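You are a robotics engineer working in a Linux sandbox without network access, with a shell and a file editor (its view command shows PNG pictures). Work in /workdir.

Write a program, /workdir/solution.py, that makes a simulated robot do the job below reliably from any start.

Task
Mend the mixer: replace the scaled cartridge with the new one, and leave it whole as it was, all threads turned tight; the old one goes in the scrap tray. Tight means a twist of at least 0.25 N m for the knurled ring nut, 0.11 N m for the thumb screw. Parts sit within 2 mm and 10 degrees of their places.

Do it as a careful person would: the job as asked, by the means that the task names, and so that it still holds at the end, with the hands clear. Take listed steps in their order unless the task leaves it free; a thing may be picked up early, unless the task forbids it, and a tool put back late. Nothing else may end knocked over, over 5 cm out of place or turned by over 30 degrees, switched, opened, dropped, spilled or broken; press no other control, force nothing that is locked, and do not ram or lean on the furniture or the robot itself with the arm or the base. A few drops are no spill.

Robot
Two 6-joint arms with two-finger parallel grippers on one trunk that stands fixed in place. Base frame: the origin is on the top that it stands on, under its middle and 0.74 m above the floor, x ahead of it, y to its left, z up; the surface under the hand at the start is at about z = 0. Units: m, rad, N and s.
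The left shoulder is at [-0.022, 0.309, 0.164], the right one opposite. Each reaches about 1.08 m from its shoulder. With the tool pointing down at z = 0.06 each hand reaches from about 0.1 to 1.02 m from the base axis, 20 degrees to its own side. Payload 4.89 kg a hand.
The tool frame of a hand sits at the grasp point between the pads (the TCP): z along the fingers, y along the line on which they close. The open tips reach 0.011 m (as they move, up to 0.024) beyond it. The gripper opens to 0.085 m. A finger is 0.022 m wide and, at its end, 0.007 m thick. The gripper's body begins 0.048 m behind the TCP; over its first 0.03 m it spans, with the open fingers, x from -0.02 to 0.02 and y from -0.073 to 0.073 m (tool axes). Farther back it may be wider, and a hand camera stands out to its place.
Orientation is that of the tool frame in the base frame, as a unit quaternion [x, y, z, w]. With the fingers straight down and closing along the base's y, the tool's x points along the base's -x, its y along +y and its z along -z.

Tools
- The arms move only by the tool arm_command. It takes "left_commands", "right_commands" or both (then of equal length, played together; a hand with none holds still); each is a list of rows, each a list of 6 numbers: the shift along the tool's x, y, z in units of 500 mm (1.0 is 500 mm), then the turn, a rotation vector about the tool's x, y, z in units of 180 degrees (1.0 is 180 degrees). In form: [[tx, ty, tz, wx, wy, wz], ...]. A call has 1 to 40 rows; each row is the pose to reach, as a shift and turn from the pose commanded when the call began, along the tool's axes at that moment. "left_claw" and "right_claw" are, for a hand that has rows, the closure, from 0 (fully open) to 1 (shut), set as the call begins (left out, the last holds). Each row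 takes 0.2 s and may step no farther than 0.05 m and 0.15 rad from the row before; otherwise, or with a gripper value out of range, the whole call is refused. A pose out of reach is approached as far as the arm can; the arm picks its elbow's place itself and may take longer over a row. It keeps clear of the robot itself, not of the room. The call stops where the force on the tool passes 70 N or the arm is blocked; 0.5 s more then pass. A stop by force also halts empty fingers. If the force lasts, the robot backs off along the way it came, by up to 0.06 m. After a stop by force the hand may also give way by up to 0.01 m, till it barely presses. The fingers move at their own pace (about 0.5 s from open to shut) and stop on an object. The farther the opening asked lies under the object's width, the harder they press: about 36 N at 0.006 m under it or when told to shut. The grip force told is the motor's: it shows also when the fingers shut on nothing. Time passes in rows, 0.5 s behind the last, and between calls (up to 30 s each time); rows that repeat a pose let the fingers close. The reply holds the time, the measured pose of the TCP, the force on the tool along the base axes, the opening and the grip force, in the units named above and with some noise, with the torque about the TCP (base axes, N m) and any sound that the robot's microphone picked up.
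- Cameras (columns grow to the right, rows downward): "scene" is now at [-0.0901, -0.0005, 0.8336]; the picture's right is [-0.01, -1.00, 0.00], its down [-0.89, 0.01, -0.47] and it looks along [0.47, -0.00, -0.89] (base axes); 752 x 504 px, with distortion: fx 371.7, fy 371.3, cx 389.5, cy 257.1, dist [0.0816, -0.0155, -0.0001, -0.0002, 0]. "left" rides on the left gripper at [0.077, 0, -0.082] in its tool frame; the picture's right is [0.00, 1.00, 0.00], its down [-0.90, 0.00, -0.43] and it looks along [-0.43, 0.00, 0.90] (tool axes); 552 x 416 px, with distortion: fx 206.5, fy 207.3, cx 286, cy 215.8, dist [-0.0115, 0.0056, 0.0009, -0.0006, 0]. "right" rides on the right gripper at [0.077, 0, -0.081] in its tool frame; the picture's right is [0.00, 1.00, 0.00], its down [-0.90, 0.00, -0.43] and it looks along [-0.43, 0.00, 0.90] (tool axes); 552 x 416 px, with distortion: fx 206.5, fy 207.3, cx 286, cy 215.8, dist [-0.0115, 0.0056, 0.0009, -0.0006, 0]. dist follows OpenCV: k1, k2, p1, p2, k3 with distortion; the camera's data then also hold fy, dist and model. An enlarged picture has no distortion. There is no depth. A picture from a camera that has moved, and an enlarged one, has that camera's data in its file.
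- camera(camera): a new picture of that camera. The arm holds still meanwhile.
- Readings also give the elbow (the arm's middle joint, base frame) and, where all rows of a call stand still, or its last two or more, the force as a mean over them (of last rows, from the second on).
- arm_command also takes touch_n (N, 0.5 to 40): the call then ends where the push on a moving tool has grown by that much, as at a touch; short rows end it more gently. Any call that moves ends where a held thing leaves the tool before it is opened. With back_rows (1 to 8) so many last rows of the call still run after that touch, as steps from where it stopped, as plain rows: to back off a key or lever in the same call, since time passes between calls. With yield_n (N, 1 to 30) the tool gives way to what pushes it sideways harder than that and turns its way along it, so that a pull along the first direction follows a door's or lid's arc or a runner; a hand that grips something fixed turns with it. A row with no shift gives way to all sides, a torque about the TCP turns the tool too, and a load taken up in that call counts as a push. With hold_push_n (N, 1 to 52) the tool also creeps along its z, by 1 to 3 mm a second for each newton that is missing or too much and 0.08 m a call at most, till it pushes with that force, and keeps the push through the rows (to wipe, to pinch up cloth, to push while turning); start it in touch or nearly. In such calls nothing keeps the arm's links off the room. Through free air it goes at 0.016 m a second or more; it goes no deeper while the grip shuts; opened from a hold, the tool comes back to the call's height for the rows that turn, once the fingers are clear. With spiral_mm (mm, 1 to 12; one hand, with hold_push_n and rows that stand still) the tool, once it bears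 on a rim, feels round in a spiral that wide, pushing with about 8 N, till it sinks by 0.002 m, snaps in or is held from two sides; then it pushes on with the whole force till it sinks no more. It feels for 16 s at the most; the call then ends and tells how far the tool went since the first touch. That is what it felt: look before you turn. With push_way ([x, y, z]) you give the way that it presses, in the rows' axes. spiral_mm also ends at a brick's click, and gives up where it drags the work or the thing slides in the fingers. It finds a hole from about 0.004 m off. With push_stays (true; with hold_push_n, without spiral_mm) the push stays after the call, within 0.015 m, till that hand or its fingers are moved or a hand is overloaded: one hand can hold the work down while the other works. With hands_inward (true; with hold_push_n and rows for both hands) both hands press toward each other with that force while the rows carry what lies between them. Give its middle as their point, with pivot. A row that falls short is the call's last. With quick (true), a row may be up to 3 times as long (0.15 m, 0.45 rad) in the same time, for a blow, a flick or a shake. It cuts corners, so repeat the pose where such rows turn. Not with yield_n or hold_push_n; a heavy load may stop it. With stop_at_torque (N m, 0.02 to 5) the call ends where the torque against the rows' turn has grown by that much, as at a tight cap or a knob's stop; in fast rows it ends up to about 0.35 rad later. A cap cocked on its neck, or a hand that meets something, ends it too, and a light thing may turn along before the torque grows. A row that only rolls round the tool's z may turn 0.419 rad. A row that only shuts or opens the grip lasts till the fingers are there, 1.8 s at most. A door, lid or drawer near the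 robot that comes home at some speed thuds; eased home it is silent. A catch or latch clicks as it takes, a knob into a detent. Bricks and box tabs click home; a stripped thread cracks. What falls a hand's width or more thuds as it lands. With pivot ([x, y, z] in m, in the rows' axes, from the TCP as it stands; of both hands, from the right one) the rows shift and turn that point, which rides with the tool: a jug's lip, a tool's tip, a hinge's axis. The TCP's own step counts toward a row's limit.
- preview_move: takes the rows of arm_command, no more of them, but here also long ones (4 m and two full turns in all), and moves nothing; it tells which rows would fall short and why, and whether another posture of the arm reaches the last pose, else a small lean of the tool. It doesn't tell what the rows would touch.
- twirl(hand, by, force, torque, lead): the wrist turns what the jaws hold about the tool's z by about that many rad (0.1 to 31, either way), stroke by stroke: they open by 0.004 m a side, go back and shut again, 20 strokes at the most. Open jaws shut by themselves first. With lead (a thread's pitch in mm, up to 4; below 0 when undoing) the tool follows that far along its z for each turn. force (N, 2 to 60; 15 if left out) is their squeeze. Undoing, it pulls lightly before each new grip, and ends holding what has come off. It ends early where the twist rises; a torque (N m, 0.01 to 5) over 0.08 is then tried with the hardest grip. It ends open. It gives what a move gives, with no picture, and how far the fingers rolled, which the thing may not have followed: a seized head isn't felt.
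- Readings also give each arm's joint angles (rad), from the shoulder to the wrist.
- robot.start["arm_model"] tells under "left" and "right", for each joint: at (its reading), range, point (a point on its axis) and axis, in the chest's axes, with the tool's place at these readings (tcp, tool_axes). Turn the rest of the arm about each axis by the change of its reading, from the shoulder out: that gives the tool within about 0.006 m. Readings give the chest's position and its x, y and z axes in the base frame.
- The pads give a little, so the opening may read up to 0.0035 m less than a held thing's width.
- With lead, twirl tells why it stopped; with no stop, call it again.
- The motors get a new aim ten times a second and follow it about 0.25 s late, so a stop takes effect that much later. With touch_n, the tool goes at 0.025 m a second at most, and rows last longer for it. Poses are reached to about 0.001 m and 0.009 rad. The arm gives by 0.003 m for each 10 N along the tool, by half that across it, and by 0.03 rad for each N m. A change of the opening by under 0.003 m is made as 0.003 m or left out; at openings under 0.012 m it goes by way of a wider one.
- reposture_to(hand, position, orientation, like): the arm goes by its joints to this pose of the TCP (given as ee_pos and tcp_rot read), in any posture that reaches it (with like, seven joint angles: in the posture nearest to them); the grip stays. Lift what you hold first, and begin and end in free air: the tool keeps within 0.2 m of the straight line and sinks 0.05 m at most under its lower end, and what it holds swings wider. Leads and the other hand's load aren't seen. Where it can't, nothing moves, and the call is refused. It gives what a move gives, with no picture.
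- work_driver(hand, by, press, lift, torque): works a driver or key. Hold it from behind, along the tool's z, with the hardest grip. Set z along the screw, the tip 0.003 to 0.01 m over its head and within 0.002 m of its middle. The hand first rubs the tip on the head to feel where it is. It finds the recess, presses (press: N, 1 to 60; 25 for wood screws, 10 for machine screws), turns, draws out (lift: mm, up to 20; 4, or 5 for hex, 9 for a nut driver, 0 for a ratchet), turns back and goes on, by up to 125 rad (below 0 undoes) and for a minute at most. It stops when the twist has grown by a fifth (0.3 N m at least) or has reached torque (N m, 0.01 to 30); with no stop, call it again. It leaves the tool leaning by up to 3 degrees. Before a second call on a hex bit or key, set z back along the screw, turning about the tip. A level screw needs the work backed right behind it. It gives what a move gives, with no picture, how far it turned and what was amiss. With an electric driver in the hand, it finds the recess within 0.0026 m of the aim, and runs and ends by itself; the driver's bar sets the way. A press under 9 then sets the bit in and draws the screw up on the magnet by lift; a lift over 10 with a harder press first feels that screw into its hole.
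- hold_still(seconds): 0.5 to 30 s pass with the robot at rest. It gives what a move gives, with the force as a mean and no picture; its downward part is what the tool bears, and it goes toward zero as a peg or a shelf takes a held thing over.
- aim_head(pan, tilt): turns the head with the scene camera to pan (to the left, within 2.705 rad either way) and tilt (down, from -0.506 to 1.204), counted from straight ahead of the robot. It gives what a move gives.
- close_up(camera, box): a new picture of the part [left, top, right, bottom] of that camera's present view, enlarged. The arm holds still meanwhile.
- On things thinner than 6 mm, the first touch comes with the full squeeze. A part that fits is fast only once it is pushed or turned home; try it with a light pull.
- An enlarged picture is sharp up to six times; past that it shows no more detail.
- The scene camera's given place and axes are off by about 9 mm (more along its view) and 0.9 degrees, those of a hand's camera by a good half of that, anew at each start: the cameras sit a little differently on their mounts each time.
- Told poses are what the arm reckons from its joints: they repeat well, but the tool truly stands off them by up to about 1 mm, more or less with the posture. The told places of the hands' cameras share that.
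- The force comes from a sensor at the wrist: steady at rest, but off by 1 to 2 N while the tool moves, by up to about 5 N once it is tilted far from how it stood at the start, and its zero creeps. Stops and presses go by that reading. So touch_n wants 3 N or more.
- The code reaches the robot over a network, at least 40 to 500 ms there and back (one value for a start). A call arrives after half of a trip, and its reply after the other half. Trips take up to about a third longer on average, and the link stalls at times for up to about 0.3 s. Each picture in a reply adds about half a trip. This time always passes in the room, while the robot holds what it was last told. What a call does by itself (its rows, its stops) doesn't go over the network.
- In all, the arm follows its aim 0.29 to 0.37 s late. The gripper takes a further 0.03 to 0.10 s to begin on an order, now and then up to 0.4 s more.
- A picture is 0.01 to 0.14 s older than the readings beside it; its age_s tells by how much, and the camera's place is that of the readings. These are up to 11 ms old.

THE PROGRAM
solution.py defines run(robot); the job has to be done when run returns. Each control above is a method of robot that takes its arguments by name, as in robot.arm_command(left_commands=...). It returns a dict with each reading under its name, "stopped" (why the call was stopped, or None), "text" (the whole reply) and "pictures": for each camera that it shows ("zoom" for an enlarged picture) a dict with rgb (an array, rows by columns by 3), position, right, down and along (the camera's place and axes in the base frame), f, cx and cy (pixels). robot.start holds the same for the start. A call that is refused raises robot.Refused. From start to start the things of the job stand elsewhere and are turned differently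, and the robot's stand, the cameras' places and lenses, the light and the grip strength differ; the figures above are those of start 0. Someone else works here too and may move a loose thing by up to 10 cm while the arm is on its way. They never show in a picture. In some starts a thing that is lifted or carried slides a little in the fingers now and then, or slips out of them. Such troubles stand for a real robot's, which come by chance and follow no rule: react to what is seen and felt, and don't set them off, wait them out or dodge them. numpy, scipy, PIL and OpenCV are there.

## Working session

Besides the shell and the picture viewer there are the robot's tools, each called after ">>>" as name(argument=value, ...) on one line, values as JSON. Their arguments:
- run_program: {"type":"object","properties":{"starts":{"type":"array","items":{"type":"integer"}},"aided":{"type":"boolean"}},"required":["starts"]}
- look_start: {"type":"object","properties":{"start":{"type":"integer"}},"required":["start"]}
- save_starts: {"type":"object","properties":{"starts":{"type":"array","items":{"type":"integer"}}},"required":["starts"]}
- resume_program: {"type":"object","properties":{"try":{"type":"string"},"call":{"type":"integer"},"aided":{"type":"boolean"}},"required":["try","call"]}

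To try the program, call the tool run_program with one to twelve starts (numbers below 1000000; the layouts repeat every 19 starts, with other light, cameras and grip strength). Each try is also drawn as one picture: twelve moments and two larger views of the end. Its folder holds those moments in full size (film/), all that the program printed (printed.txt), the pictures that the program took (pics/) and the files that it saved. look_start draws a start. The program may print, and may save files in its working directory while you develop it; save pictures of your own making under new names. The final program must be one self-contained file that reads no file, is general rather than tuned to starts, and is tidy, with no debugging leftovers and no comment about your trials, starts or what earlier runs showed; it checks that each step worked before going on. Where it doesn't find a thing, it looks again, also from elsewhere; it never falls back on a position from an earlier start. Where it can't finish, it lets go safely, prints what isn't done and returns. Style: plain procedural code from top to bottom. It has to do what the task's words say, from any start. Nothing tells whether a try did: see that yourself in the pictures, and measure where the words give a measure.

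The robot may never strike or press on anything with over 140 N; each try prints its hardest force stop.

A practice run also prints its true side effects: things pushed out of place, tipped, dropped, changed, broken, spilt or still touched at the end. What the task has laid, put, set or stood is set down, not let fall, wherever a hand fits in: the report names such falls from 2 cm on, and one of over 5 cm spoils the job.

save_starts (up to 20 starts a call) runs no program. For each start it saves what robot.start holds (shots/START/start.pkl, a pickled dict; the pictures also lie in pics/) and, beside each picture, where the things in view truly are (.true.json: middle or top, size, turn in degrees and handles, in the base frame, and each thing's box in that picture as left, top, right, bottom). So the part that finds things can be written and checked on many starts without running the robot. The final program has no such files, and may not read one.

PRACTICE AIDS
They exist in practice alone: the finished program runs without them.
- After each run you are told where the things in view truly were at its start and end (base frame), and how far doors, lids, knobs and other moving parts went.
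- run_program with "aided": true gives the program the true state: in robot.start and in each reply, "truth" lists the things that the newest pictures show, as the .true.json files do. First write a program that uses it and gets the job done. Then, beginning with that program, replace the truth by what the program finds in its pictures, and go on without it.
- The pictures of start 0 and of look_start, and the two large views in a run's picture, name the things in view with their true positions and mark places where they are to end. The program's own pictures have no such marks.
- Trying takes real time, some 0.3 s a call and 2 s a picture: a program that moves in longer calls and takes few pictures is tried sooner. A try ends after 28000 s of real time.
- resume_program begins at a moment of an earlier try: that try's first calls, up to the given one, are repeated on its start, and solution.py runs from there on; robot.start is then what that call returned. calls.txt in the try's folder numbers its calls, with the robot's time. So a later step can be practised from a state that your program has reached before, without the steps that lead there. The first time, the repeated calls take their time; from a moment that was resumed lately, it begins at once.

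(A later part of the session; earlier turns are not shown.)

View /workdir/m1.png

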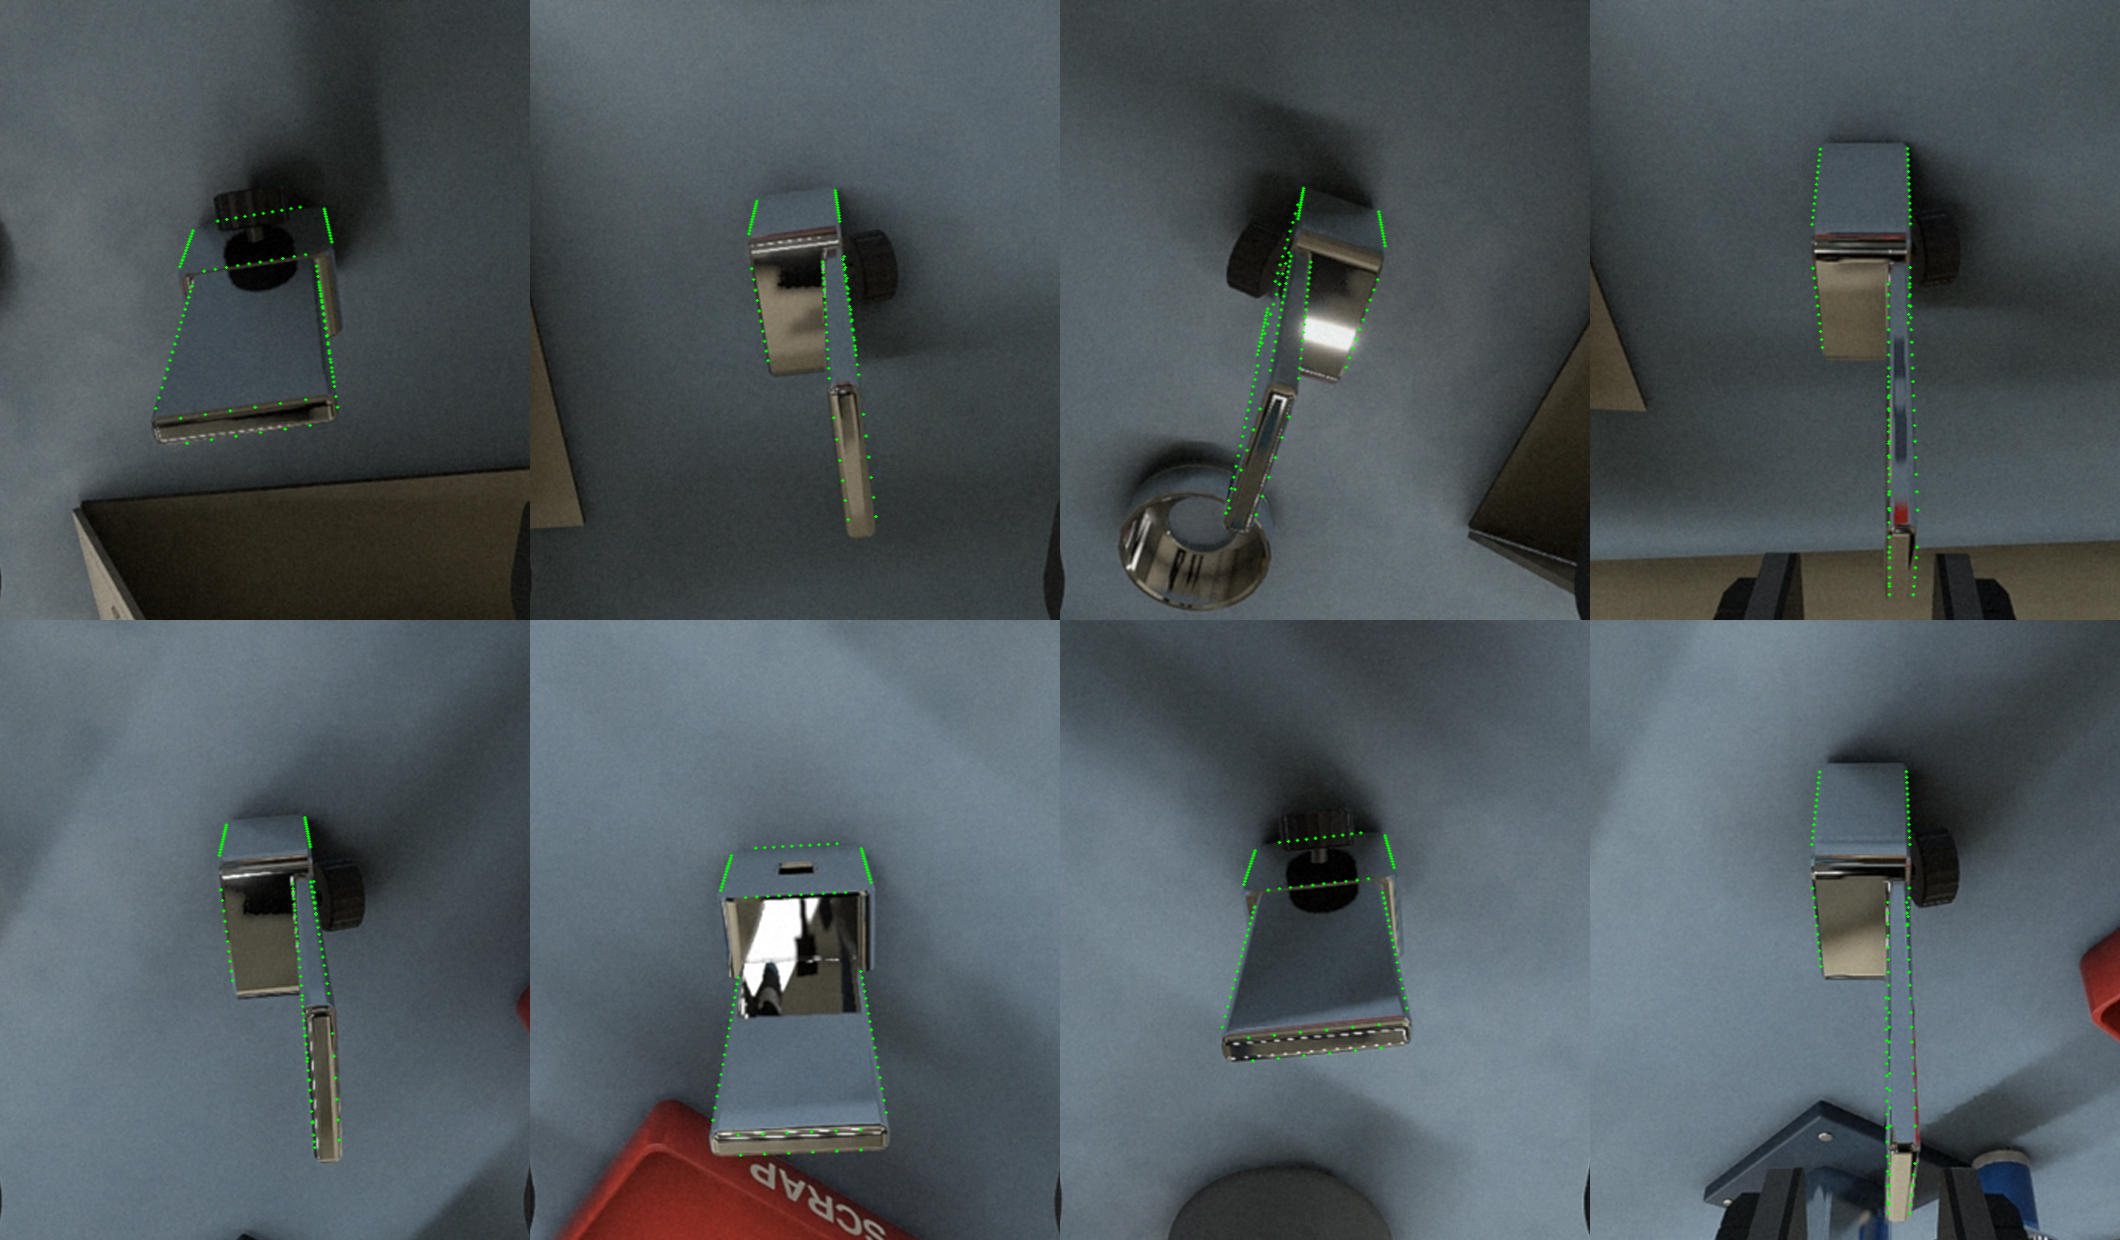

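```bash
cd /workdir && wc -l src/*.py && cat src/a_vision.py
```

```text
  246 src/a_vision.py
  185 src/b_things.py
  235 src/c_motion.py
  268 src/d_finding.py
  459 src/e_job.py
 1393 total
import math

import cv2
import numpy as np
from scipy.ndimage import map_coordinates
from scipy.spatial.transform import Rotation

UP = np.array([0.0, 0.0, 1.0])
FLIP = np.diag([-1.0, 1.0, -1.0, 1.0])

state = {}  # the robot, its last reading, its cameras' mounts and what it holds
where = {}  # the frames of the things that are not in a hand


class Setback(Exception):
    """A step did not work."""


# ---------------------------------------------------------------- frames

def frame(x=0.0, y=0.0, z=0.0, yaw=0.0, pitch=0.0, roll=0.0):
    T = np.eye(4)
    T[:3, :3] = Rotation.from_euler('ZYX', [yaw, pitch, roll]).as_matrix()
    T[:3, 3] = x, y, z
    return T


def carry(T, points):
    return np.asarray(points, float) @ T[:3, :3].T + T[:3, 3]


def yaw_of(T):
    return math.atan2(-T[0, 1], T[1, 1])


def lean_of(T):
    """How far a tool leans from straight down, counted with its camera's side going up."""
    return math.atan2(T[2, 0], -T[2, 2])


def near(angle, to, period=2 * math.pi):
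    """The equivalent of an angle that lies nearest to another."""
    return angle + period * round((to - angle) / period)


# ---------------------------------------------------------------- outlines
# An outline has one row for each edge point: place, tangent, and the normals of the two faces that meet there.

def circle(radius, z, face=1.0, count=48, side=1.0):
    a = (np.arange(count) + 0.5) * 2 * math.pi / count
    out = np.c_[np.cos(a), np.sin(a), 0 * a]
    return np.c_[radius * out + z * UP, np.cross(UP, out), side * out, np.tile(face * UP, (count, 1))]


def barrel(radius, low, high, count):
    """The lines along a cylinder's side, of which only those at its silhouette show."""
    turns, half = np.arange(20) * math.pi / 10, math.pi / 20
    return np.array([(radius * math.cos(a), radius * math.sin(a), z, 0, 0, 1, math.cos(a - half), math.sin(a - half), 0, math.cos(a + half), math.sin(a + half), 0)
                     for a in turns for z in low + (np.arange(count) + 0.5) / count * (high - low)])


def lines(points, z, gap, face=1.0, closed=True, trim=0.0):
    points = np.c_[points, np.full(len(points), z)]
    rows = []
    for a, b in list(zip(points, np.roll(points, -1, 0)))[:len(points) - (not closed)]:
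        length = np.linalg.norm(b - a)
        along = (b - a) / length
        count = max(2, int((length - 2 * trim) / gap + 0.37))
        for s in trim + (np.arange(count) + 0.5) / count * (length - 2 * trim):
            rows.append(np.r_[a + s * along, along, np.cross(along, UP), face * UP])
    return np.array(rows)


def oblong(half_x, half_y, z, gap, face=1.0, trim=0.0):
    return lines([(half_x, -half_y), (half_x, half_y), (-half_x, half_y), (-half_x, -half_y)], z, gap, face, trim=trim)


def moved(T, outline):
    out = (outline.reshape(-1, 4, 3) @ T[:3, :3].T).reshape(-1, 12)
    out[:, :3] += T[:3, 3]
    return out


def facing(pic, outline):
    """Which edge points show: those that border a face turned to the camera, and on a smooth side those where it turns away."""
    view, one, other = pic['position'] - outline[..., :3], outline[..., 6:9], outline[..., 9:12]
    first, second = (view * one).sum(-1) > 0, (view * other).sum(-1) > 0
    return np.where((one * other).sum(-1) > 0.5, first != second, first | second)


# ---------------------------------------------------------------- pictures

def camera_frame(pic):
    T = np.eye(4)
    T[:3] = np.c_[pic['right'], pic['down'], pic['along'], pic['position']]
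    return T


def corrected(pic, fix):
    """The picture with its camera shifted and turned by fix, given along the camera's own axes."""
    T = camera_frame(pic)
    axes = T[:3, :3] @ Rotation.from_rotvec(fix[3:]).as_matrix()
    return dict(pic, position=T[:3, 3] + T[:3, :3] @ fix[:3], right=axes[:, 0], down=axes[:, 1], along=axes[:, 2])


def project(pic, points):
    d = np.asarray(points, float) - pic['position']
    depth = np.maximum(d @ pic['along'], 1e-3)
    x, y = d @ pic['right'] / depth, d @ pic['down'] / depth
    if 'dist' in pic:
        k1, k2, p1, p2, k3 = pic['dist']
        r2 = np.minimum(x * x + y * y, 4.0)
        gain = 1 + r2 * (k1 + r2 * (k2 + r2 * k3))
        x, y = x * gain + 2 * p1 * x * y + p2 * (r2 + 2 * x * x), y * gain + p1 * (r2 + 2 * y * y) + 2 * p2 * x * y
    return np.stack([pic['cx'] + pic['f'] * x, pic['cy'] + pic.get('fy', pic['f']) * y], -1)


def pixel_size(pic, points):
    return np.maximum((np.asarray(points) - pic['position']) @ pic['along'], 1e-3) / pic['f']


def tones(pic, blur):
    """The picture's logarithm, so that edges count alike in light and in shade."""
    return cv2.GaussianBlur(np.log(pic['rgb'].astype(np.float32) + 25), (0, 0), blur)


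def normals(pic, outline):
    pixels = project(pic, outline[..., :3])
    along = project(pic, outline[..., :3] + 1e-4 * outline[..., 3:6]) - pixels
    along /= np.linalg.norm(along, axis=-1, keepdims=True) + 1e-12
    return pixels, np.stack([along[..., 1], -along[..., 0]], -1)


def inside(pic, pixels, margin=2):
    rows, columns = pic['rgb'].shape[:2]
    return (pixels[..., 0] > margin) & (pixels[..., 0] < columns - 1 - margin) & (pixels[..., 1] > margin) & (pixels[..., 1] < rows - 1 - margin)


def pick_pixels(image, pixels):
    u = np.clip(np.rint(pixels[..., 0]), 0, image.shape[1] - 1).astype(int)
    v = np.clip(np.rint(pixels[..., 1]), 0, image.shape[0] - 1).astype(int)
    return image[v, u]


def edge_field(pic, spread):
    """Edge directions as doubled angles, of length near 1 on a clear edge, spread over so many pixels."""
    image = tones(pic, max(0.7, 0.3 * spread))
    slope = cv2.Sobel(image, cv2.CV_32F, 1, 0) / 8 + 1j * cv2.Sobel(image, cv2.CV_32F, 0, 1) / 8
    power, doubled = (abs(slope) ** 2).sum(2), (slope ** 2).sum(2)
    doubled *= pic.get('marked', True) / (power + (0.045 / max(1.0, 0.4 * spread)) ** 2)
    return cv2.GaussianBlur(doubled.real, (0, 0), 0.5 * spread) + 1j * cv2.GaussianBlur(doubled.imag, (0, 0), 0.5 * spread)


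def sweep(pic, outline, poses, places, step, count=1, apart=0.02):
    """The best matches (score, frame) of an outline in any of these poses, shifted to any of these places."""
    places = np.c_[places, np.zeros(len(places))]
    field = edge_field(pic, max(1.0, step / np.median(pixel_size(pic, places + poses[0][:3, 3]))))
    scores = np.zeros((len(poses), len(places)))
    for i, T in enumerate(poses):
        edges = moved(T, outline)
        for first in range(0, len(places), 2000):
            rows = np.repeat(edges[None], len(places[first:first + 2000]), 0)
            rows[..., :3] += places[first:first + 2000, None]
            shown = facing(pic, rows)
            pixels, across = normals(pic, rows)
            match = (pick_pixels(field, pixels) * (across[..., 0] - 1j * across[..., 1]) ** 2).real
            scores[i, first:first + 2000] = (match * shown * inside(pic, pixels)).sum(1) / np.maximum(shown.sum(1), 1)
    best = []
    for _ in range(count):
        i, j = np.unravel_index(np.argmax(scores), scores.shape)
        best.append((scores[i, j], frame(*places[j]) @ poses[i]))
        scores[:, np.linalg.norm(places - places[j], axis=1) < apart] = -1
    return best


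def likeness(pic, outline, T):
    """How well the picture's edges follow an outline in the frame T."""
    return sweep(pic, outline, [T], np.zeros((1, 2)), 0.0005)[0][0]


def grid(middle, half, step):
    side = np.arange(-round(half / step), round(half / step) + 1) * step
    return np.stack(np.meshgrid(side, side), -1).reshape(-1, 2) + np.asarray(middle)[:2]


def search(pic, outline, z, places, step, yaws):
    """The best match (score, frame) of an upright outline: a rough sweep, then a fine one round its best few."""
    turns = (yaws[1] - yaws[0]) * np.linspace(-0.6, 0.6, 5) if len(yaws) > 1 else [0]
    rough = sweep(pic, outline[::2], [frame(z=z, yaw=yaw) for yaw in yaws], places, step, 5, 3 * step)
    fine = [sweep(pic, outline, [frame(z=z, yaw=yaw_of(T) + turn) for turn in turns], grid(T[:2, 3], step, step / 3), step / 3)[0] for _, T in rough]
    return max(fine, key=lambda match: match[0])


def coloured(pic, colour):
    """Which pixels have a colour, told by comparing them with the table as that camera shows it."""
    r, g, b = ((cv2.GaussianBlur(pic['rgb'].astype(np.float32), (0, 0), 0.8) + 4) / pic['table']).transpose(2, 0, 1)
    return {'red': (r > 2 * g) & (r > 2 * b), 'blue': (b > 1.5 * r) & (b > 1.18 * g) & (b > 0.25), 'brass': (r > 2.9 * b) & (g > 1.8 * b) & (r > 1.2 * g),
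            'table': (abs(b / r - 1) < 0.17) & (abs(g / r - 1) < 0.12) & (g > 0.55)}[colour]


def edges_near(pic, image, outline, reach):
    """For each edge point, the likeliest edge within reach across it: its pixel, the way across and its clearness."""
    pixels, across = normals(pic, outline)
    span = np.maximum(reach / pixel_size(pic, outline[:, :3]), 1.5)
    steps = np.linspace(-1.25, 1.25, 41)
    along = np.c_[-across[:, 1], across[:, 0]] * np.clip(0.0005 / pixel_size(pic, outline[:, :3]), 0.7, 3)[:, None]
    probes = pixels[:, None] + steps[None, :, None] * span[:, None, None] * across[:, None]
    profile = sum(np.stack([map_coordinates(image[..., c], (probes + k * along[:, None])[..., ::-1].transpose(2, 0, 1), order=1, mode='nearest')
                            for c in range(3)], -1) for k in (-1, 0, 1)) / 3
    slope = np.linalg.norm(np.gradient(profile, axis=1), axis=-1) / (span[:, None] * (steps[1] - steps[0]))
    peak = (slope[:, 1:-1] >= slope[:, :-2]) & (slope[:, 1:-1] > slope[:, 2:])
    clear = slope ** 2 / (slope ** 2 + 0.04 ** 2)
    at = np.argmax(peak * (np.sqrt(slope) * clear * np.exp(-0.5 * (steps / 0.7) ** 2))[:, 1:-1], 1) + 1
    k = np.arange(len(at))
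    a, b, c = slope[k, at - 1], slope[k, at], slope[k, at + 1]
    offset = (steps[at] + (steps[1] - steps[0]) * np.clip(0.5 * (a - c) / np.minimum(a - 2 * b + c, -1e-9), -0.5, 0.5)) * span
    return pixels + offset[:, None] * across, across, clear[k, at] * peak[k, at - 1] * inside(pic, pixels)


def fit(views, guess, leeway, reaches=(0.003, 0.002, 0.001, 0.0007)):
    """Fits the numbers q so that the outlines of views(q), a list of (picture, outline), lie on edges.

    Returns q and the share of the outlines that was found.
    """
    guess, leeway = np.asarray(guess, float), np.asarray(leeway, float)
    images = [tones(pic, 1.0) for pic, _ in views(guess)]
    free, unit = np.zeros(len(guess)), np.eye(len(guess))

    def gaps(free):
        return np.concatenate([((project(pic, edges[shown, :3]) - pixels) * across).sum(1) * pixel_size(pic, edges[shown, :3])
                               for (pic, edges), (shown, pixels, across, _) in zip(views(guess + free * leeway), found)])

    for reach in reaches:
        found = []
        for (pic, edges), image in zip(views(guess + free * leeway), images):
            shown = facing(pic, edges) & inside(pic, project(pic, edges[:, :3]))
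            found.append((shown, *edges_near(pic, image, edges[shown], reach)))
        clear, gap, step = np.concatenate([entry[3] for entry in found]), gaps(free), 0 * free
        slopes = np.stack([(gaps(free + 0.01 * way) - gap) / 0.01 for way in unit], 1)
        for _ in range(8):
            weighted = slopes.T * clear / (1 + ((gap + slopes @ step) / (0.4 * reach)) ** 2) / 0.0008 ** 2
            step = np.linalg.solve(weighted @ slopes + unit, -weighted @ gap - free)
        free = free + step
    last = views(guess + free * leeway)
    tolerance = max(0.0005, 0.7 * np.median(pixel_size(last[0][0], last[0][1][:, :3])))
    return guess + free * leeway, (clear * (abs(gaps(free)) < tolerance)).sum() / sum(facing(*view).sum() for view in last)
```

```bash
cd /workdir && cat src/b_things.py
```

```text
# ---------------------------------------------------------------- the things of the job
# A thing's frame lies at its foot, on its axis, with x along the spout, the blade or the arrow.
# edges: its outline; blocks: boxes that hold it; seat: the height of its foot on the mixer;
# grasp: the height of the TCP over its foot; width and opening: the jaws on it and round it.

def block(x, y, z):
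    return np.array([x, y, z], float).T


def column(half, low, high):
    return block((-half, half), (-half, half), (low, high))


def tongue(start, end, half, z, gap, face=1.0):
    return lines([(start, -half), (end, -half), (end, half), (start, half)], z, gap, face, closed=False, trim=0.003)


RIVETS = [moved(frame(x, y), circle(0.0035, 0.0125, count=8)) for x in (-0.056, 0.056) for y in (-0.046, 0.046)]
CARTRIDGE = {
    'edges': np.vstack([oblong(0.00495, 0.00495, 0.0836, 0.0012, trim=0.0008), circle(0.0025, 0.084, count=8), circle(0.0127, 0.0617, count=32),
                        circle(0.0126, 0.05, -1, 32), circle(0.0171, 0.05, count=32), circle(0.0172, 0.014, -1, 32), circle(0.0172, 0.0065, -1, 32)]),
    'blocks': [column(0.0175, 0, 0.084)], 'turns': 1,
    'seat': 0.111, 'entry': 0.049, 'push': 15, 'grasp': 0.0775, 'width': 0.026, 'opening': 0.05}
BASE = {'blocks': [block((-x, x), (-y, y), (0, 0.25)) for x, y in ((0.078, 0.045), (0.064, 0.064), (0.045, 0.078))]}
THINGS = {
    'left base': BASE,
    'right base': BASE,
    'wall': {'blocks': [block((0, 0.5), (-2, 2), (0, 2))]},
    'trunk': {'blocks': [block((-0.1, 0.075), (-0.055, 0.055), (0, 0.1))]},
    'mixer': {
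        'edges': np.vstack([oblong(0.07, 0.06, 0.01, 0.008, trim=0.004), *RIVETS, oblong(0.029, 0.029, 0.15, 0.008, trim=0.007),
                            tongue(0.034, 0.14, 0.022, 0.125, 0.01)]),
        'blocks': [block((-0.07, 0.07), (-0.06, 0.06), (0, 0.01)), column(0.03, 0, 0.15), column(0.021, 0.15, 0.16),
                   block((0, 0.142), (-0.023, 0.023), (0.085, 0.13))]},
    'leaflet': {
        'edges': moved(frame(-0.022, 0, 0.133, pitch=-1.055), oblong(0.1525, 0.21, 0, 0.02)),
        'blocks': [block((0.0125 * k - 0.097, 0.097), (-0.21, 0.21), (0, 0.0222 * (k + 1))) for k in range(12)]},
    'scrap tray': {
        'edges': oblong(0.075, 0.055, 0.032, 0.008, trim=0.006), 'turns': 36, 'colour': 'red',
        'blocks': [block((x, x + 0.004), (-0.055, 0.055), (0, 0.032)) for x in (-0.075, 0.071)]
        + [block((-0.075, 0.075), (y, y + 0.004), (0, 0.032)) for y in (-0.055, 0.051)]},
    'thumb screw': {
        'edges': circle(0.0103, 0.024, count=32),
        'blocks': [column(0.0105, 0.013, 0.024)], 'turns': 1,
        'seat': 0.187, 'entry': 0.013, 'push': 4, 'grasp': 0.0395, 'width': 0.0208, 'opening': 0.034,
        'pitch': 0.0008, 'thread': 0.0032, 'drag': 0.08, 'twists': (0.2, 0.16, 0.13)},
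    'lever': {
        'edges': np.vstack([oblong(0.0252, 0.021, 0.025, 0.004, trim=0.006), tongue(0.026, 0.1055, 0.017, 0.0205, 0.005)]),
        'blocks': [block((-0.026, 0.026), (-0.022, 0.022), (0, 0.025)), column(0.0105, 0.025, 0.04), block((0, 0.106), (-0.017, 0.017), (0.01, 0.023))],
        'turns': 36, 'seat': 0.175, 'entry': 0.021, 'push': 10, 'grasp': 0.026, 'width': 0.044, 'opening': 0.064},
    'shroud': {
        'edges': np.vstack([circle(0.0281, 0.021), circle(0.0139, 0.021, count=32), circle(0.0285, 0, -1)]),
        'blocks': [column(0.029, 0, 0.021)], 'turns': 1,
        'seat': 0.15, 'entry': 0.015, 'push': 10, 'grasp': 0.0245, 'width': 0.058, 'opening': 0.076},
    'ring nut': {
        'edges': np.vstack([circle(0.0244, 0.013), circle(0.0136, 0.013, count=32), circle(0.0245, 0, -1)]),
        'blocks': [column(0.0255, 0, 0.013)], 'turns': 1, 'colour': 'brass',
        'seat': 0.152, 'entry': 0.013, 'push': 6, 'grasp': 0.0235, 'width': 0.0505, 'opening': 0.066,
        'pitch': 0.0015, 'thread': 0.0045, 'drag': 0.12, 'twists': (0.38, 0.33, 0.28)},
    'old cartridge': CARTRIDGE,
    'new cartridge': dict(CARTRIDGE, colour='blue')}


# A part that has fallen may lie in other ways. Each such lie is a thing of its own, with its frame under the point
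# where it is pinched and y along the jaws. rest: the part's frame in that one; next: the lie that it is tipped into.

SOLIDS = {
    'cartridge': np.vstack([circle(0.0172, 0.0065, -1, 24), circle(0.0172, 0.014, 0, 24), circle(0.0171, 0.05, count=24), circle(0.0127, 0.0617, count=16),
                            barrel(0.0172, 0.007, 0.049, 14), barrel(0.0127, 0.053, 0.061, 2), barrel(0.006, 0.066, 0.083, 6)]),
    'ring nut': np.vstack([circle(0.0249, 0.013, count=32), circle(0.014, 0.013, 1, 24, 0), circle(0.025, 0, -1, 32), circle(0.0223, 0, -1, 48, 0),
                           circle(0.0141, 0.009, -1, 24, 0), barrel(0.0252, 0, 0.013, 4)]),
    'shroud': np.vstack([circle(0.0281, 0.021, count=40), circle(0.0139, 0.021, 1, 24, 0), circle(0.0285, 0, -1, 40),
                         circle(0.0265, 0, -1, 48, 0), circle(0.0139, 0.017, -1, 24, 0), barrel(0.0285, 0, 0.02, 6)]),
    'thumb screw': np.vstack([circle(0.0104, 0.024, count=24), circle(0.0104, 0.013, -1, 24), barrel(0.0105, 0.0135, 0.0235, 6), barrel(0.0019, 0, 0.008, 6)]),
    'lever': np.vstack([oblong(0.0252, 0.021, 0.025, 0.004, trim=0.006), oblong(0.0256, 0.0215, 0, 0.004, -1, trim=0.006),
                        tongue(0.026, 0.1055, 0.017, 0.0205, 0.005), tongue(0.036, 0.103, 0.0154, 0.0135, 0.005, -1), oblong(0.006, 0.006, 0, 0.001, -1, 0.0015)])}
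LIES = [  # part, lie, pitch, roll, pinched point, its height, width there, next lie
    ('old cartridge', 'lying', -90, 0, (0, 0, 0.035), 0.0172, 0.0345, None),
    ('new cartridge', 'lying', -90, 0, (0, 0, 0.035), 0.0172, 0.0345, ''),
    ('ring nut', 'on edge', -90, 0, (0, 0, 0.011), 0.025, 0.0505, ''),
    ('ring nut', 'upside down', 180, 0, (0, 0, 0.001), 0.012, 0.0505, 'on edge'),
    ('shroud', 'on edge', -90, 0, (0, 0, 0.013), 0.0287, 0.058, ''),
    ('shroud', 'upside down', 180, 0, (0, 0, 0.008), 0.013, 0.058, 'on edge'),
    ('thumb screw', 'lying', -59, 0, (0, 0, 0.024), 0.0145, 0.0208, ''),
    ('thumb screw', 'on edge', -90, 0, (0, 0, 0.024), 0.0104, 0.0208, ''),
    ('thumb screw', 'upside down', 180, 0, (0, 0, 0.013), 0.011, 0.0208, 'on edge'),
    ('lever', 'on end', -90, 0, (0.07, 0, 0.0165), 0.0955, 0.0345, ''),
    ('lever', 'upside down', 180, 0, (0.048, 0, 0.0125), 0.0125, 0.0345, 'on end'),
    ('lever', 'on its left', 180, 90, (0.055, 0, 0.0165), 0.022, 0.008, 'on end'),
    ('lever', 'on its right', 180, -90, (0.055, 0, 0.0165), 0.022, 0.008, 'on end')]
PADS = 0.013  # from the TCP to the point of the pads about which the tool leans


def corners(box):
    """Every combination of the x, y and z that a block lists."""
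    return np.stack(np.meshgrid(*box.T), -1).reshape(-1, 3)


def add_lie(part, words, pitch, roll, pinch, height, width, following):
    rest = frame(z=height, pitch=math.radians(pitch), roll=math.radians(roll)) @ frame(*np.negative(pinch))
    edges = moved(rest, SOLIDS['cartridge' if 'cartridge' in part else part])
    boxes = [carry(rest, corners(box)) for box in THINGS[part]['blocks']]
    thing = THINGS[f'{part} {words}'] = {
        'part': part, 'rest': rest, 'edges': edges[np.maximum(edges[:, 8], edges[:, 11]) > -0.75], 'blocks': [np.array([box.min(0), box.max(0)]) for box in boxes],
        'turns': 1 if words == 'upside down' and part != 'lever' else 36, 'grasp': height + PADS, 'width': width, 'opening': width + 0.02}
    if 'colour' in THINGS[part]:
        thing['colour'] = THINGS[part]['colour']
    if following is not None:
        thing['next'] = f'{part} {following}'.strip()


for entry in LIES:
    add_lie(*entry)


def lies(part):
    """The ways in which a part can rest on the table."""
    return [name for name, thing in THINGS.items() if thing.get('part', name) == part and name != 'thumb screw']


def lie_of(part):
    return next((name for name in where if THINGS[name].get('part', name) == part), None)


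def middle_of(name):
    return carry(where[name], THINGS[name]['edges'][:, :3].mean(0))


def unhidden(pic, outline, T, blocks, grown=-0.0015):
    """The edge points that none of these blocks, given in the frame T, hides from the camera."""
    points, eye = carry(np.linalg.inv(T), outline[:, :3]), carry(np.linalg.inv(T), pic['position'])
    free = np.ones(len(points), bool)
    for low, high in blocks:
        a, b = (low - grown - points) / (eye - points + 1e-9), (high + grown - points) / (eye - points + 1e-9)
        enter, leave = np.minimum(a, b).max(1), np.maximum(a, b).min(1)
        free &= (enter > leave) | (enter < 0) | (enter > 1)
    return free


def unexplained(pic, without, grown):
    """Which pixels show none of the things whose places are known, save the mixer's plate."""
    rows, columns = pic['rgb'].shape[:2]
    pixels = np.stack(np.meshgrid(np.arange(1.0, columns, 3), np.arange(1.0, rows, 3)), -1)
    lens = np.array([[pic['f'], 0, pic['cx']], [0, pic.get('fy', pic['f']), pic['cy']], [0, 0, 1]])
    rays = np.insert(cv2.undistortPoints(pixels.reshape(-1, 1, 2), lens, np.array(pic.get('dist', np.zeros(5))))[:, 0], 2, 1, 1) @ camera_frame(pic)[:3, :3].T
    ends = pic['position'] + rays * (pic['position'][2] + 0.05) / np.maximum(-rays[:, 2:], 0.05)
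    free = np.all([unhidden(pic, ends, where[name], THINGS[name]['blocks'][name == 'mixer':], grown) for name in where.keys() - set(without)], 0)
    return cv2.resize(free.reshape(pixels.shape[:2]).astype(np.uint8), (columns, rows)) > 0


def room(balls, without=(), floor=0.0):
    """The least gap between any of these balls (x, y, z, radius) and the things that stand higher than floor."""
    gaps = [1.0]
    for name in where.keys() - set(without):
        centres = carry(np.linalg.inv(where[name]), balls[:, :3])
        for low, high in THINGS[name]['blocks']:
            if where[name][2, 3] + high[2] > floor:
                gaps.append((np.linalg.norm(np.maximum(np.maximum(low - centres, centres - high), 0), axis=1) - balls[:, 3]).min())
    return min(gaps)


def ground(place):
    """The height that a part rests at: on the table, in the tray, or partly or wholly on the mixer's plate."""
    beside_plate = np.linalg.norm(np.maximum(abs(carry(np.linalg.inv(where['mixer']), (*place[:2], 0))[:2]) - (0.07, 0.06), 0))
    return 0.004 if in_tray(place) else 0.01 * max(1 - beside_plate / 0.03, 0)


def in_tray(place):
    return 'scrap tray' in where and all(abs(carry(np.linalg.inv(where['scrap tray']), (*place[:2], 0))[:2]) < (0.066, 0.046))


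def hull(name, T):
    """Points, as balls of no size, that cover a part in the frame T."""
    points = np.vstack([corners(np.linspace(low, high, 4)) for low, high in THINGS[name]['blocks']])
    return np.c_[carry(T, points), np.zeros(len(points))]


def seat(name):
    return where['mixer'] @ frame(z=THINGS[name]['seat'])


def on_mixer(name):
    return name in where and where[name][2, 3] > 0.1
```

```bash
cd /workdir && cat src/c_motion.py
```

```text
# ---------------------------------------------------------------- the arms
# A stand is a tool pose about an arm's base, with the jaws level: heading, reach, height, yaw and lean.

SIDE = {'left': 1.0, 'right': -1.0}
OFFSET = 0.1345  # how far the tool passes beside the arm's first axis
PARKED = {'left': (-1.57, 0.15, 0.6, -1.57, 0), 'right': (1.57, 0.15, 0.6, 1.57, 0)}
POST = (-0.08, 0.0)  # the post that carries the head
HIGHER, TURNED = np.eye(5)[2:4]
STILL = [0.0] * 6
STROKE = 5.6


def call(control, **arguments):
    reply = getattr(state['robot'], control)(**arguments)
    if 'left_ee_pos' in reply:
        state['reading'] = reply
    return reply


def read(hand, what):
    return np.array(state['reading'][f'{hand}_{what}'], float)


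def tool(hand):
    T = frame(*read(hand, 'ee_pos'))
    T[:3, :3] = Rotation.from_quat(read(hand, 'tcp_rot')).as_matrix()
    return T


def stand_at(hand, place, yaw=None, lean=0.0):
    away = np.asarray(place[:2]) - state['bases'][hand]
    radius = max(np.linalg.norm(away), OFFSET)
    heading = math.atan2(away[1], away[0]) + SIDE[hand] * math.asin(OFFSET / radius)
    return np.array([heading, math.sqrt(radius ** 2 - OFFSET ** 2), place[2], heading if yaw is None else near(yaw, heading), lean])


def stand_of(hand, T):
    return stand_at(hand, T[:3, 3], yaw_of(T), lean_of(T))


def stand_now(hand):
    stand, joints = stand_of(hand, tool(hand)), read(hand, 'joint angles')
    stand[3] = near(stand[3], SIDE[hand] * (joints[6] - joints[0]))
    return stand


def stand_frame(hand, stand):
    heading, reach, z, yaw, lean = stand
    return frame(*state['bases'][hand], z, heading) @ frame(reach, -SIDE[hand] * OFFSET, 0, yaw - heading, lean) @ FLIP


def arm_balls(hand, T, opening):
    """Balls that cover the fingers (the first eight), the gripper, its camera, the wrist and the forearm's end, with the tool at T."""
    half = opening / 2
    fingers = [(0, side * y, z, radius) for side in (-1, 1)
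               for y, z, radius in ((half + 0.003, 0.012, 0.012), (half + 0.006, -0.008, 0.013), (half + 0.014, -0.032, 0.018), (0.05, -0.064, 0.024))]
    gripper = np.array(fingers + [(0, 0, -0.09, 0.04), (0, 0, -0.14, 0.045), (0, 0, -0.2, 0.045), (0.077, 0, -0.09, 0.035), (0, 0, -0.242, 0.05)])
    wrist = np.array([(0, 0, 0, 0.05), (0, 0.07, 0, 0.05), (0, 0.14, 0, 0.05), (-0.1, 0.13, 0.03, 0.05), (-0.2, 0.13, 0.06, 0.055)])
    centre = carry(T, gripper[-1, :3])
    plane = frame(yaw=stand_at(hand, centre)[0])
    back = np.cross(plane[:3, 1], T[:3, 2])
    joint = frame(*(centre + 0.1 * back / np.linalg.norm(back))) @ plane
    return np.r_[np.c_[carry(T, gripper[:, :3]), gripper[:, 3]], np.c_[carry(joint, wrist[:, :3] * (1, SIDE[hand], 1)), wrist[:, 3]]]


def arm_room(hand, T, opening, without=(), floor=0.0):
    """The least gap round the arm with the tool at T, or none where the wrist's turn is used up or more than the fingers is at the table."""
    balls, stand = arm_balls(hand, T, opening), stand_of(hand, T)
    if abs(stand[3] - stand[0]) > 2.85 or (balls[8:, 2] - balls[8:, 3]).min() < floor + 0.005:
        return 0.0
    return room(balls, [hand + ' base', *without], floor)


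def order(hand, rows, opening=None, **options):
    """One arm command. Raises a Setback where the arm runs into something or loses what it holds."""
    options[hand + '_commands'] = [[float(value) for value in row] for row in rows]
    if opening is not None:
        options[hand + '_claw'] = 1 - opening / 0.085
    stopped = call('arm_command', **options)['stopped'] or ''
    if state['held'] and state['held']['hand'] == hand and not holds(hand, state['held']['name']):
        name, state['held'] = state['held']['name'], None
        state['lost'][THINGS[name].get('part', name)] = read(hand, 'ee_pos')
        raise Setback(f'the {name} slipped out of the fingers')
    if stopped and 'asked' not in stopped and 'left the tool' not in stopped and 'spiral_mm' not in options:
        raise Setback(stopped)
    return bool(stopped)


def holds(hand, name):
    return -0.004 < read(hand, 'width') - THINGS[name]['width'] < 0.003


def jaws(hand, opening):
    order(hand, [STILL] * 2, opening)


def rows_to(hand, frames):
    """The rows that lead through these frames, with turns that run on past half a circle."""
    rows, last = [], np.array([0, 0, 0, 1.0])
    for T in np.linalg.inv(tool(hand)) @ np.array(frames):
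        turn = Rotation.from_matrix(T[:3, :3]).as_quat()
        last = turn if turn @ last > 0 else -turn
        sine = np.linalg.norm(last[:3]) + 1e-12
        rows.append(np.r_[T[:3, 3] / 0.5, last[:3] / sine * 2 * math.atan2(sine, last[3]) / math.pi])
    return np.array(rows)


def play(hand, frames, opening=None, **options):
    """Leads the tool through these frames. Tells whether a touch ended it."""
    while frames:
        rows = rows_to(hand, frames[:40])
        count = 1 + np.argmax(np.r_[np.linalg.norm(rows[:-1, 3:], axis=1) > 0.94, True])
        if order(hand, rows[:count], opening, **options):
            return True
        frames = frames[count:]
    return False


def straight(start, end, step):
    shift, turn = end[:3, 3] - start[:3, 3], Rotation.from_matrix(end[:3, :3] @ start[:3, :3].T).as_rotvec()
    count = max(1, math.ceil(np.linalg.norm(shift) / step), math.ceil(np.linalg.norm(turn) / 0.12))
    frames = [frame(*(start[:3, 3] + shift * k / count)) for k in range(1, count + 1)]
    for k, T in enumerate(frames, 1):
        T[:3, :3] = Rotation.from_rotvec(turn * k / count).as_matrix() @ start[:3, :3]
    return frames


def stands_between(hand, start, end, direct):
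    """Stands, a row apart, that lead round the arm's base and round the head's post, with the tool upright on the way."""
    shares, upright = np.linspace(0, 1, 25)[:, None], np.array([1, 1, 1, 1, direct])
    for bulge in np.arange(0, 1, 0.1):
        swing = SIDE[hand] * bulge * np.sin(math.pi * shares) * (1, 0, 0, 1, 0)
        stands = np.vstack([start, (start + shares * (end - start) + swing) * upright, end])
        places = np.array([stand_frame(hand, stand)[:2, 3] for stand in stands])
        gaps = np.linalg.norm(places - POST, axis=1)
        if gaps.min() > min(0.2, gaps[0], gaps[-1]) - 0.01:
            break
    steps = np.maximum(np.linalg.norm(np.diff(places, axis=0), axis=1) / 0.034, abs(np.diff(stands[:, 3:], axis=0)).sum(1) / 0.135)
    rows = np.cumsum(np.r_[0, steps + 1e-6])
    return np.stack([np.interp(np.linspace(0, rows[-1], 1 + math.ceil(rows[-1])), rows, values) for values in stands.T], 1)


def route(hand, end, opening):
    """The frames that lead to a stand, up over whatever is on the way and down again."""
    start, held = stand_now(hand), state['held']
    load = held if held and held['hand'] == hand else None
    ends = np.array([read(hand, 'ee_pos')[:2], stand_frame(hand, end)[:2, 3]])
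    direct = max(abs(start[4]), abs(end[4])) < 0.15 or abs(end - start)[[0, 1, 3, 4]].max() < 0.25
    short = direct and math.dist(*ends) < 0.03
    stands, needed = stands_between(hand, start, end, direct), []
    for stand in stands:
        T = stand_frame(hand, stand * (1 - HIGHER))
        balls = np.vstack([arm_balls(hand, T, max(read(hand, 'width'), opening or 0))] + ([hull(load['name'], T @ load['grasp'])] if load else []))
        z = min(start[2], end[2]) if short else 0.11 - (balls[:, 2] - balls[:, 3]).min()
        margin = 0.004 if short else min(0.02 + 0.3 * np.linalg.norm(ends - T[:2, 3], axis=1).min(), 0.045)
        while z < 0.61 and room(balls + (0, 0, z, 0), [hand + ' base']) < margin:
            z += 0.006
        shoulder = carry(frame(*state['bases'][hand], 0, stand[0]), [(0, -SIDE[hand] * OFFSET, 0.164)])
        if z > 0.61 or room(np.c_[shoulder, [0.085]], [hand + ' base']) < 0:
            raise Setback(f'something stands in the way of the {hand} arm')
        needed.append(z)
    needed = np.r_[start[2], np.maximum(needed[:-1], needed[1:]), end[2]]
    needed = np.maximum(needed[:-1], needed[1:])
    heights = np.minimum(np.maximum.accumulate(needed), np.maximum.accumulate(needed[::-1])[::-1])
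    stands[:, 2] = (heights - 0.024 * np.abs(np.arange(len(stands))[:, None] - np.arange(len(stands)))).max(1)
    frames = [stand_frame(hand, stand) for stand in stands]
    return straight(tool(hand), frames[0], 0.04) + frames[1:] + straight(frames[-1], stand_frame(hand, end), 0.04)


def parked(hand):
    return np.abs(stand_now(hand) - PARKED[hand]).max() < 0.05


def make_way(hand):
    other = 'left' if hand == 'right' else 'right'
    if not parked(other):
        travel(other, PARKED[other])


def travel(hand, end, opening=None):
    """Goes to a stand, once the other arm is out of the way."""
    if end is not PARKED[hand]:
        make_way(hand)
    frames = route(hand, np.array(end, float), opening)
    goal = frames[-1]
    play(hand, frames + [goal] * 2, opening)
    if np.linalg.norm(read(hand, 'ee_pos') - goal[:3, 3]) > 0.003:
        play(hand, straight(tool(hand), goal, 0.02) + [goal] * 2)
    if np.linalg.norm(read(hand, 'ee_pos') - goal[:3, 3]) > 0.005:
        raise Setback(f'the {hand} hand cannot reach where it should go')


def park():
    for hand in SIDE:
        if not parked(hand):
            travel(hand, PARKED[hand])


def in_reach(hand, end, opening):
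    """Tells whether the hand can go to a stand from a little over it."""
    make_way(hand)
    try:
        rows = rows_to(hand, route(hand, end + 0.045 * HIGHER, opening) + [stand_frame(hand, end)])
    except Setback:
        return False
    return 'every row is in reach' in call('preview_move', **{hand + '_commands': rows[::-1 - len(rows) // 40][::-1].tolist()})['text']


def lower(hand, goal, gentle=0.0, beyond=0.0):
    """Feels its way down to the frame goal, slowly over the last part. Returns how far over it the tool ended."""
    start = tool(hand)
    height = start[2, 3] - goal[2, 3]
    top, slow, end = frame(z=max(height - 0.004, gentle)) @ goal, frame(z=gentle) @ goal, frame(z=-beyond) @ goal
    frames = straight(start, top, 0.004) + straight(top, slow, 0.005) + straight(slow, end, 0.0015)
    play(hand, frames, touch_n=4)
    return read(hand, 'ee_pos')[2] - goal[2, 3]


def rows_for(rise, roll, count):
    return [[0, 0, -rise * k / count / 0.5, 0, 0, roll * k / count / math.pi] for k in range(1, count + 1)]


def lift(hand, height, opening=None):
    order(hand, rows_to(hand, straight(tool(hand), frame(z=height) @ tool(hand), 0.0125)), opening)


def bring_to_centre(hand):
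    """Shuts the jaws on a part of the mixer, and lets the hand follow its pull until it bears no more sideways."""
    before = tool(hand)
    jaws(hand, 0)
    pull = (np.linalg.inv(before) @ tool(hand))[1, 3]
    if abs(pull) > 0.0006:
        order(hand, [[0, pull / 0.5, 0, 0, 0, 0]] * 2)
```

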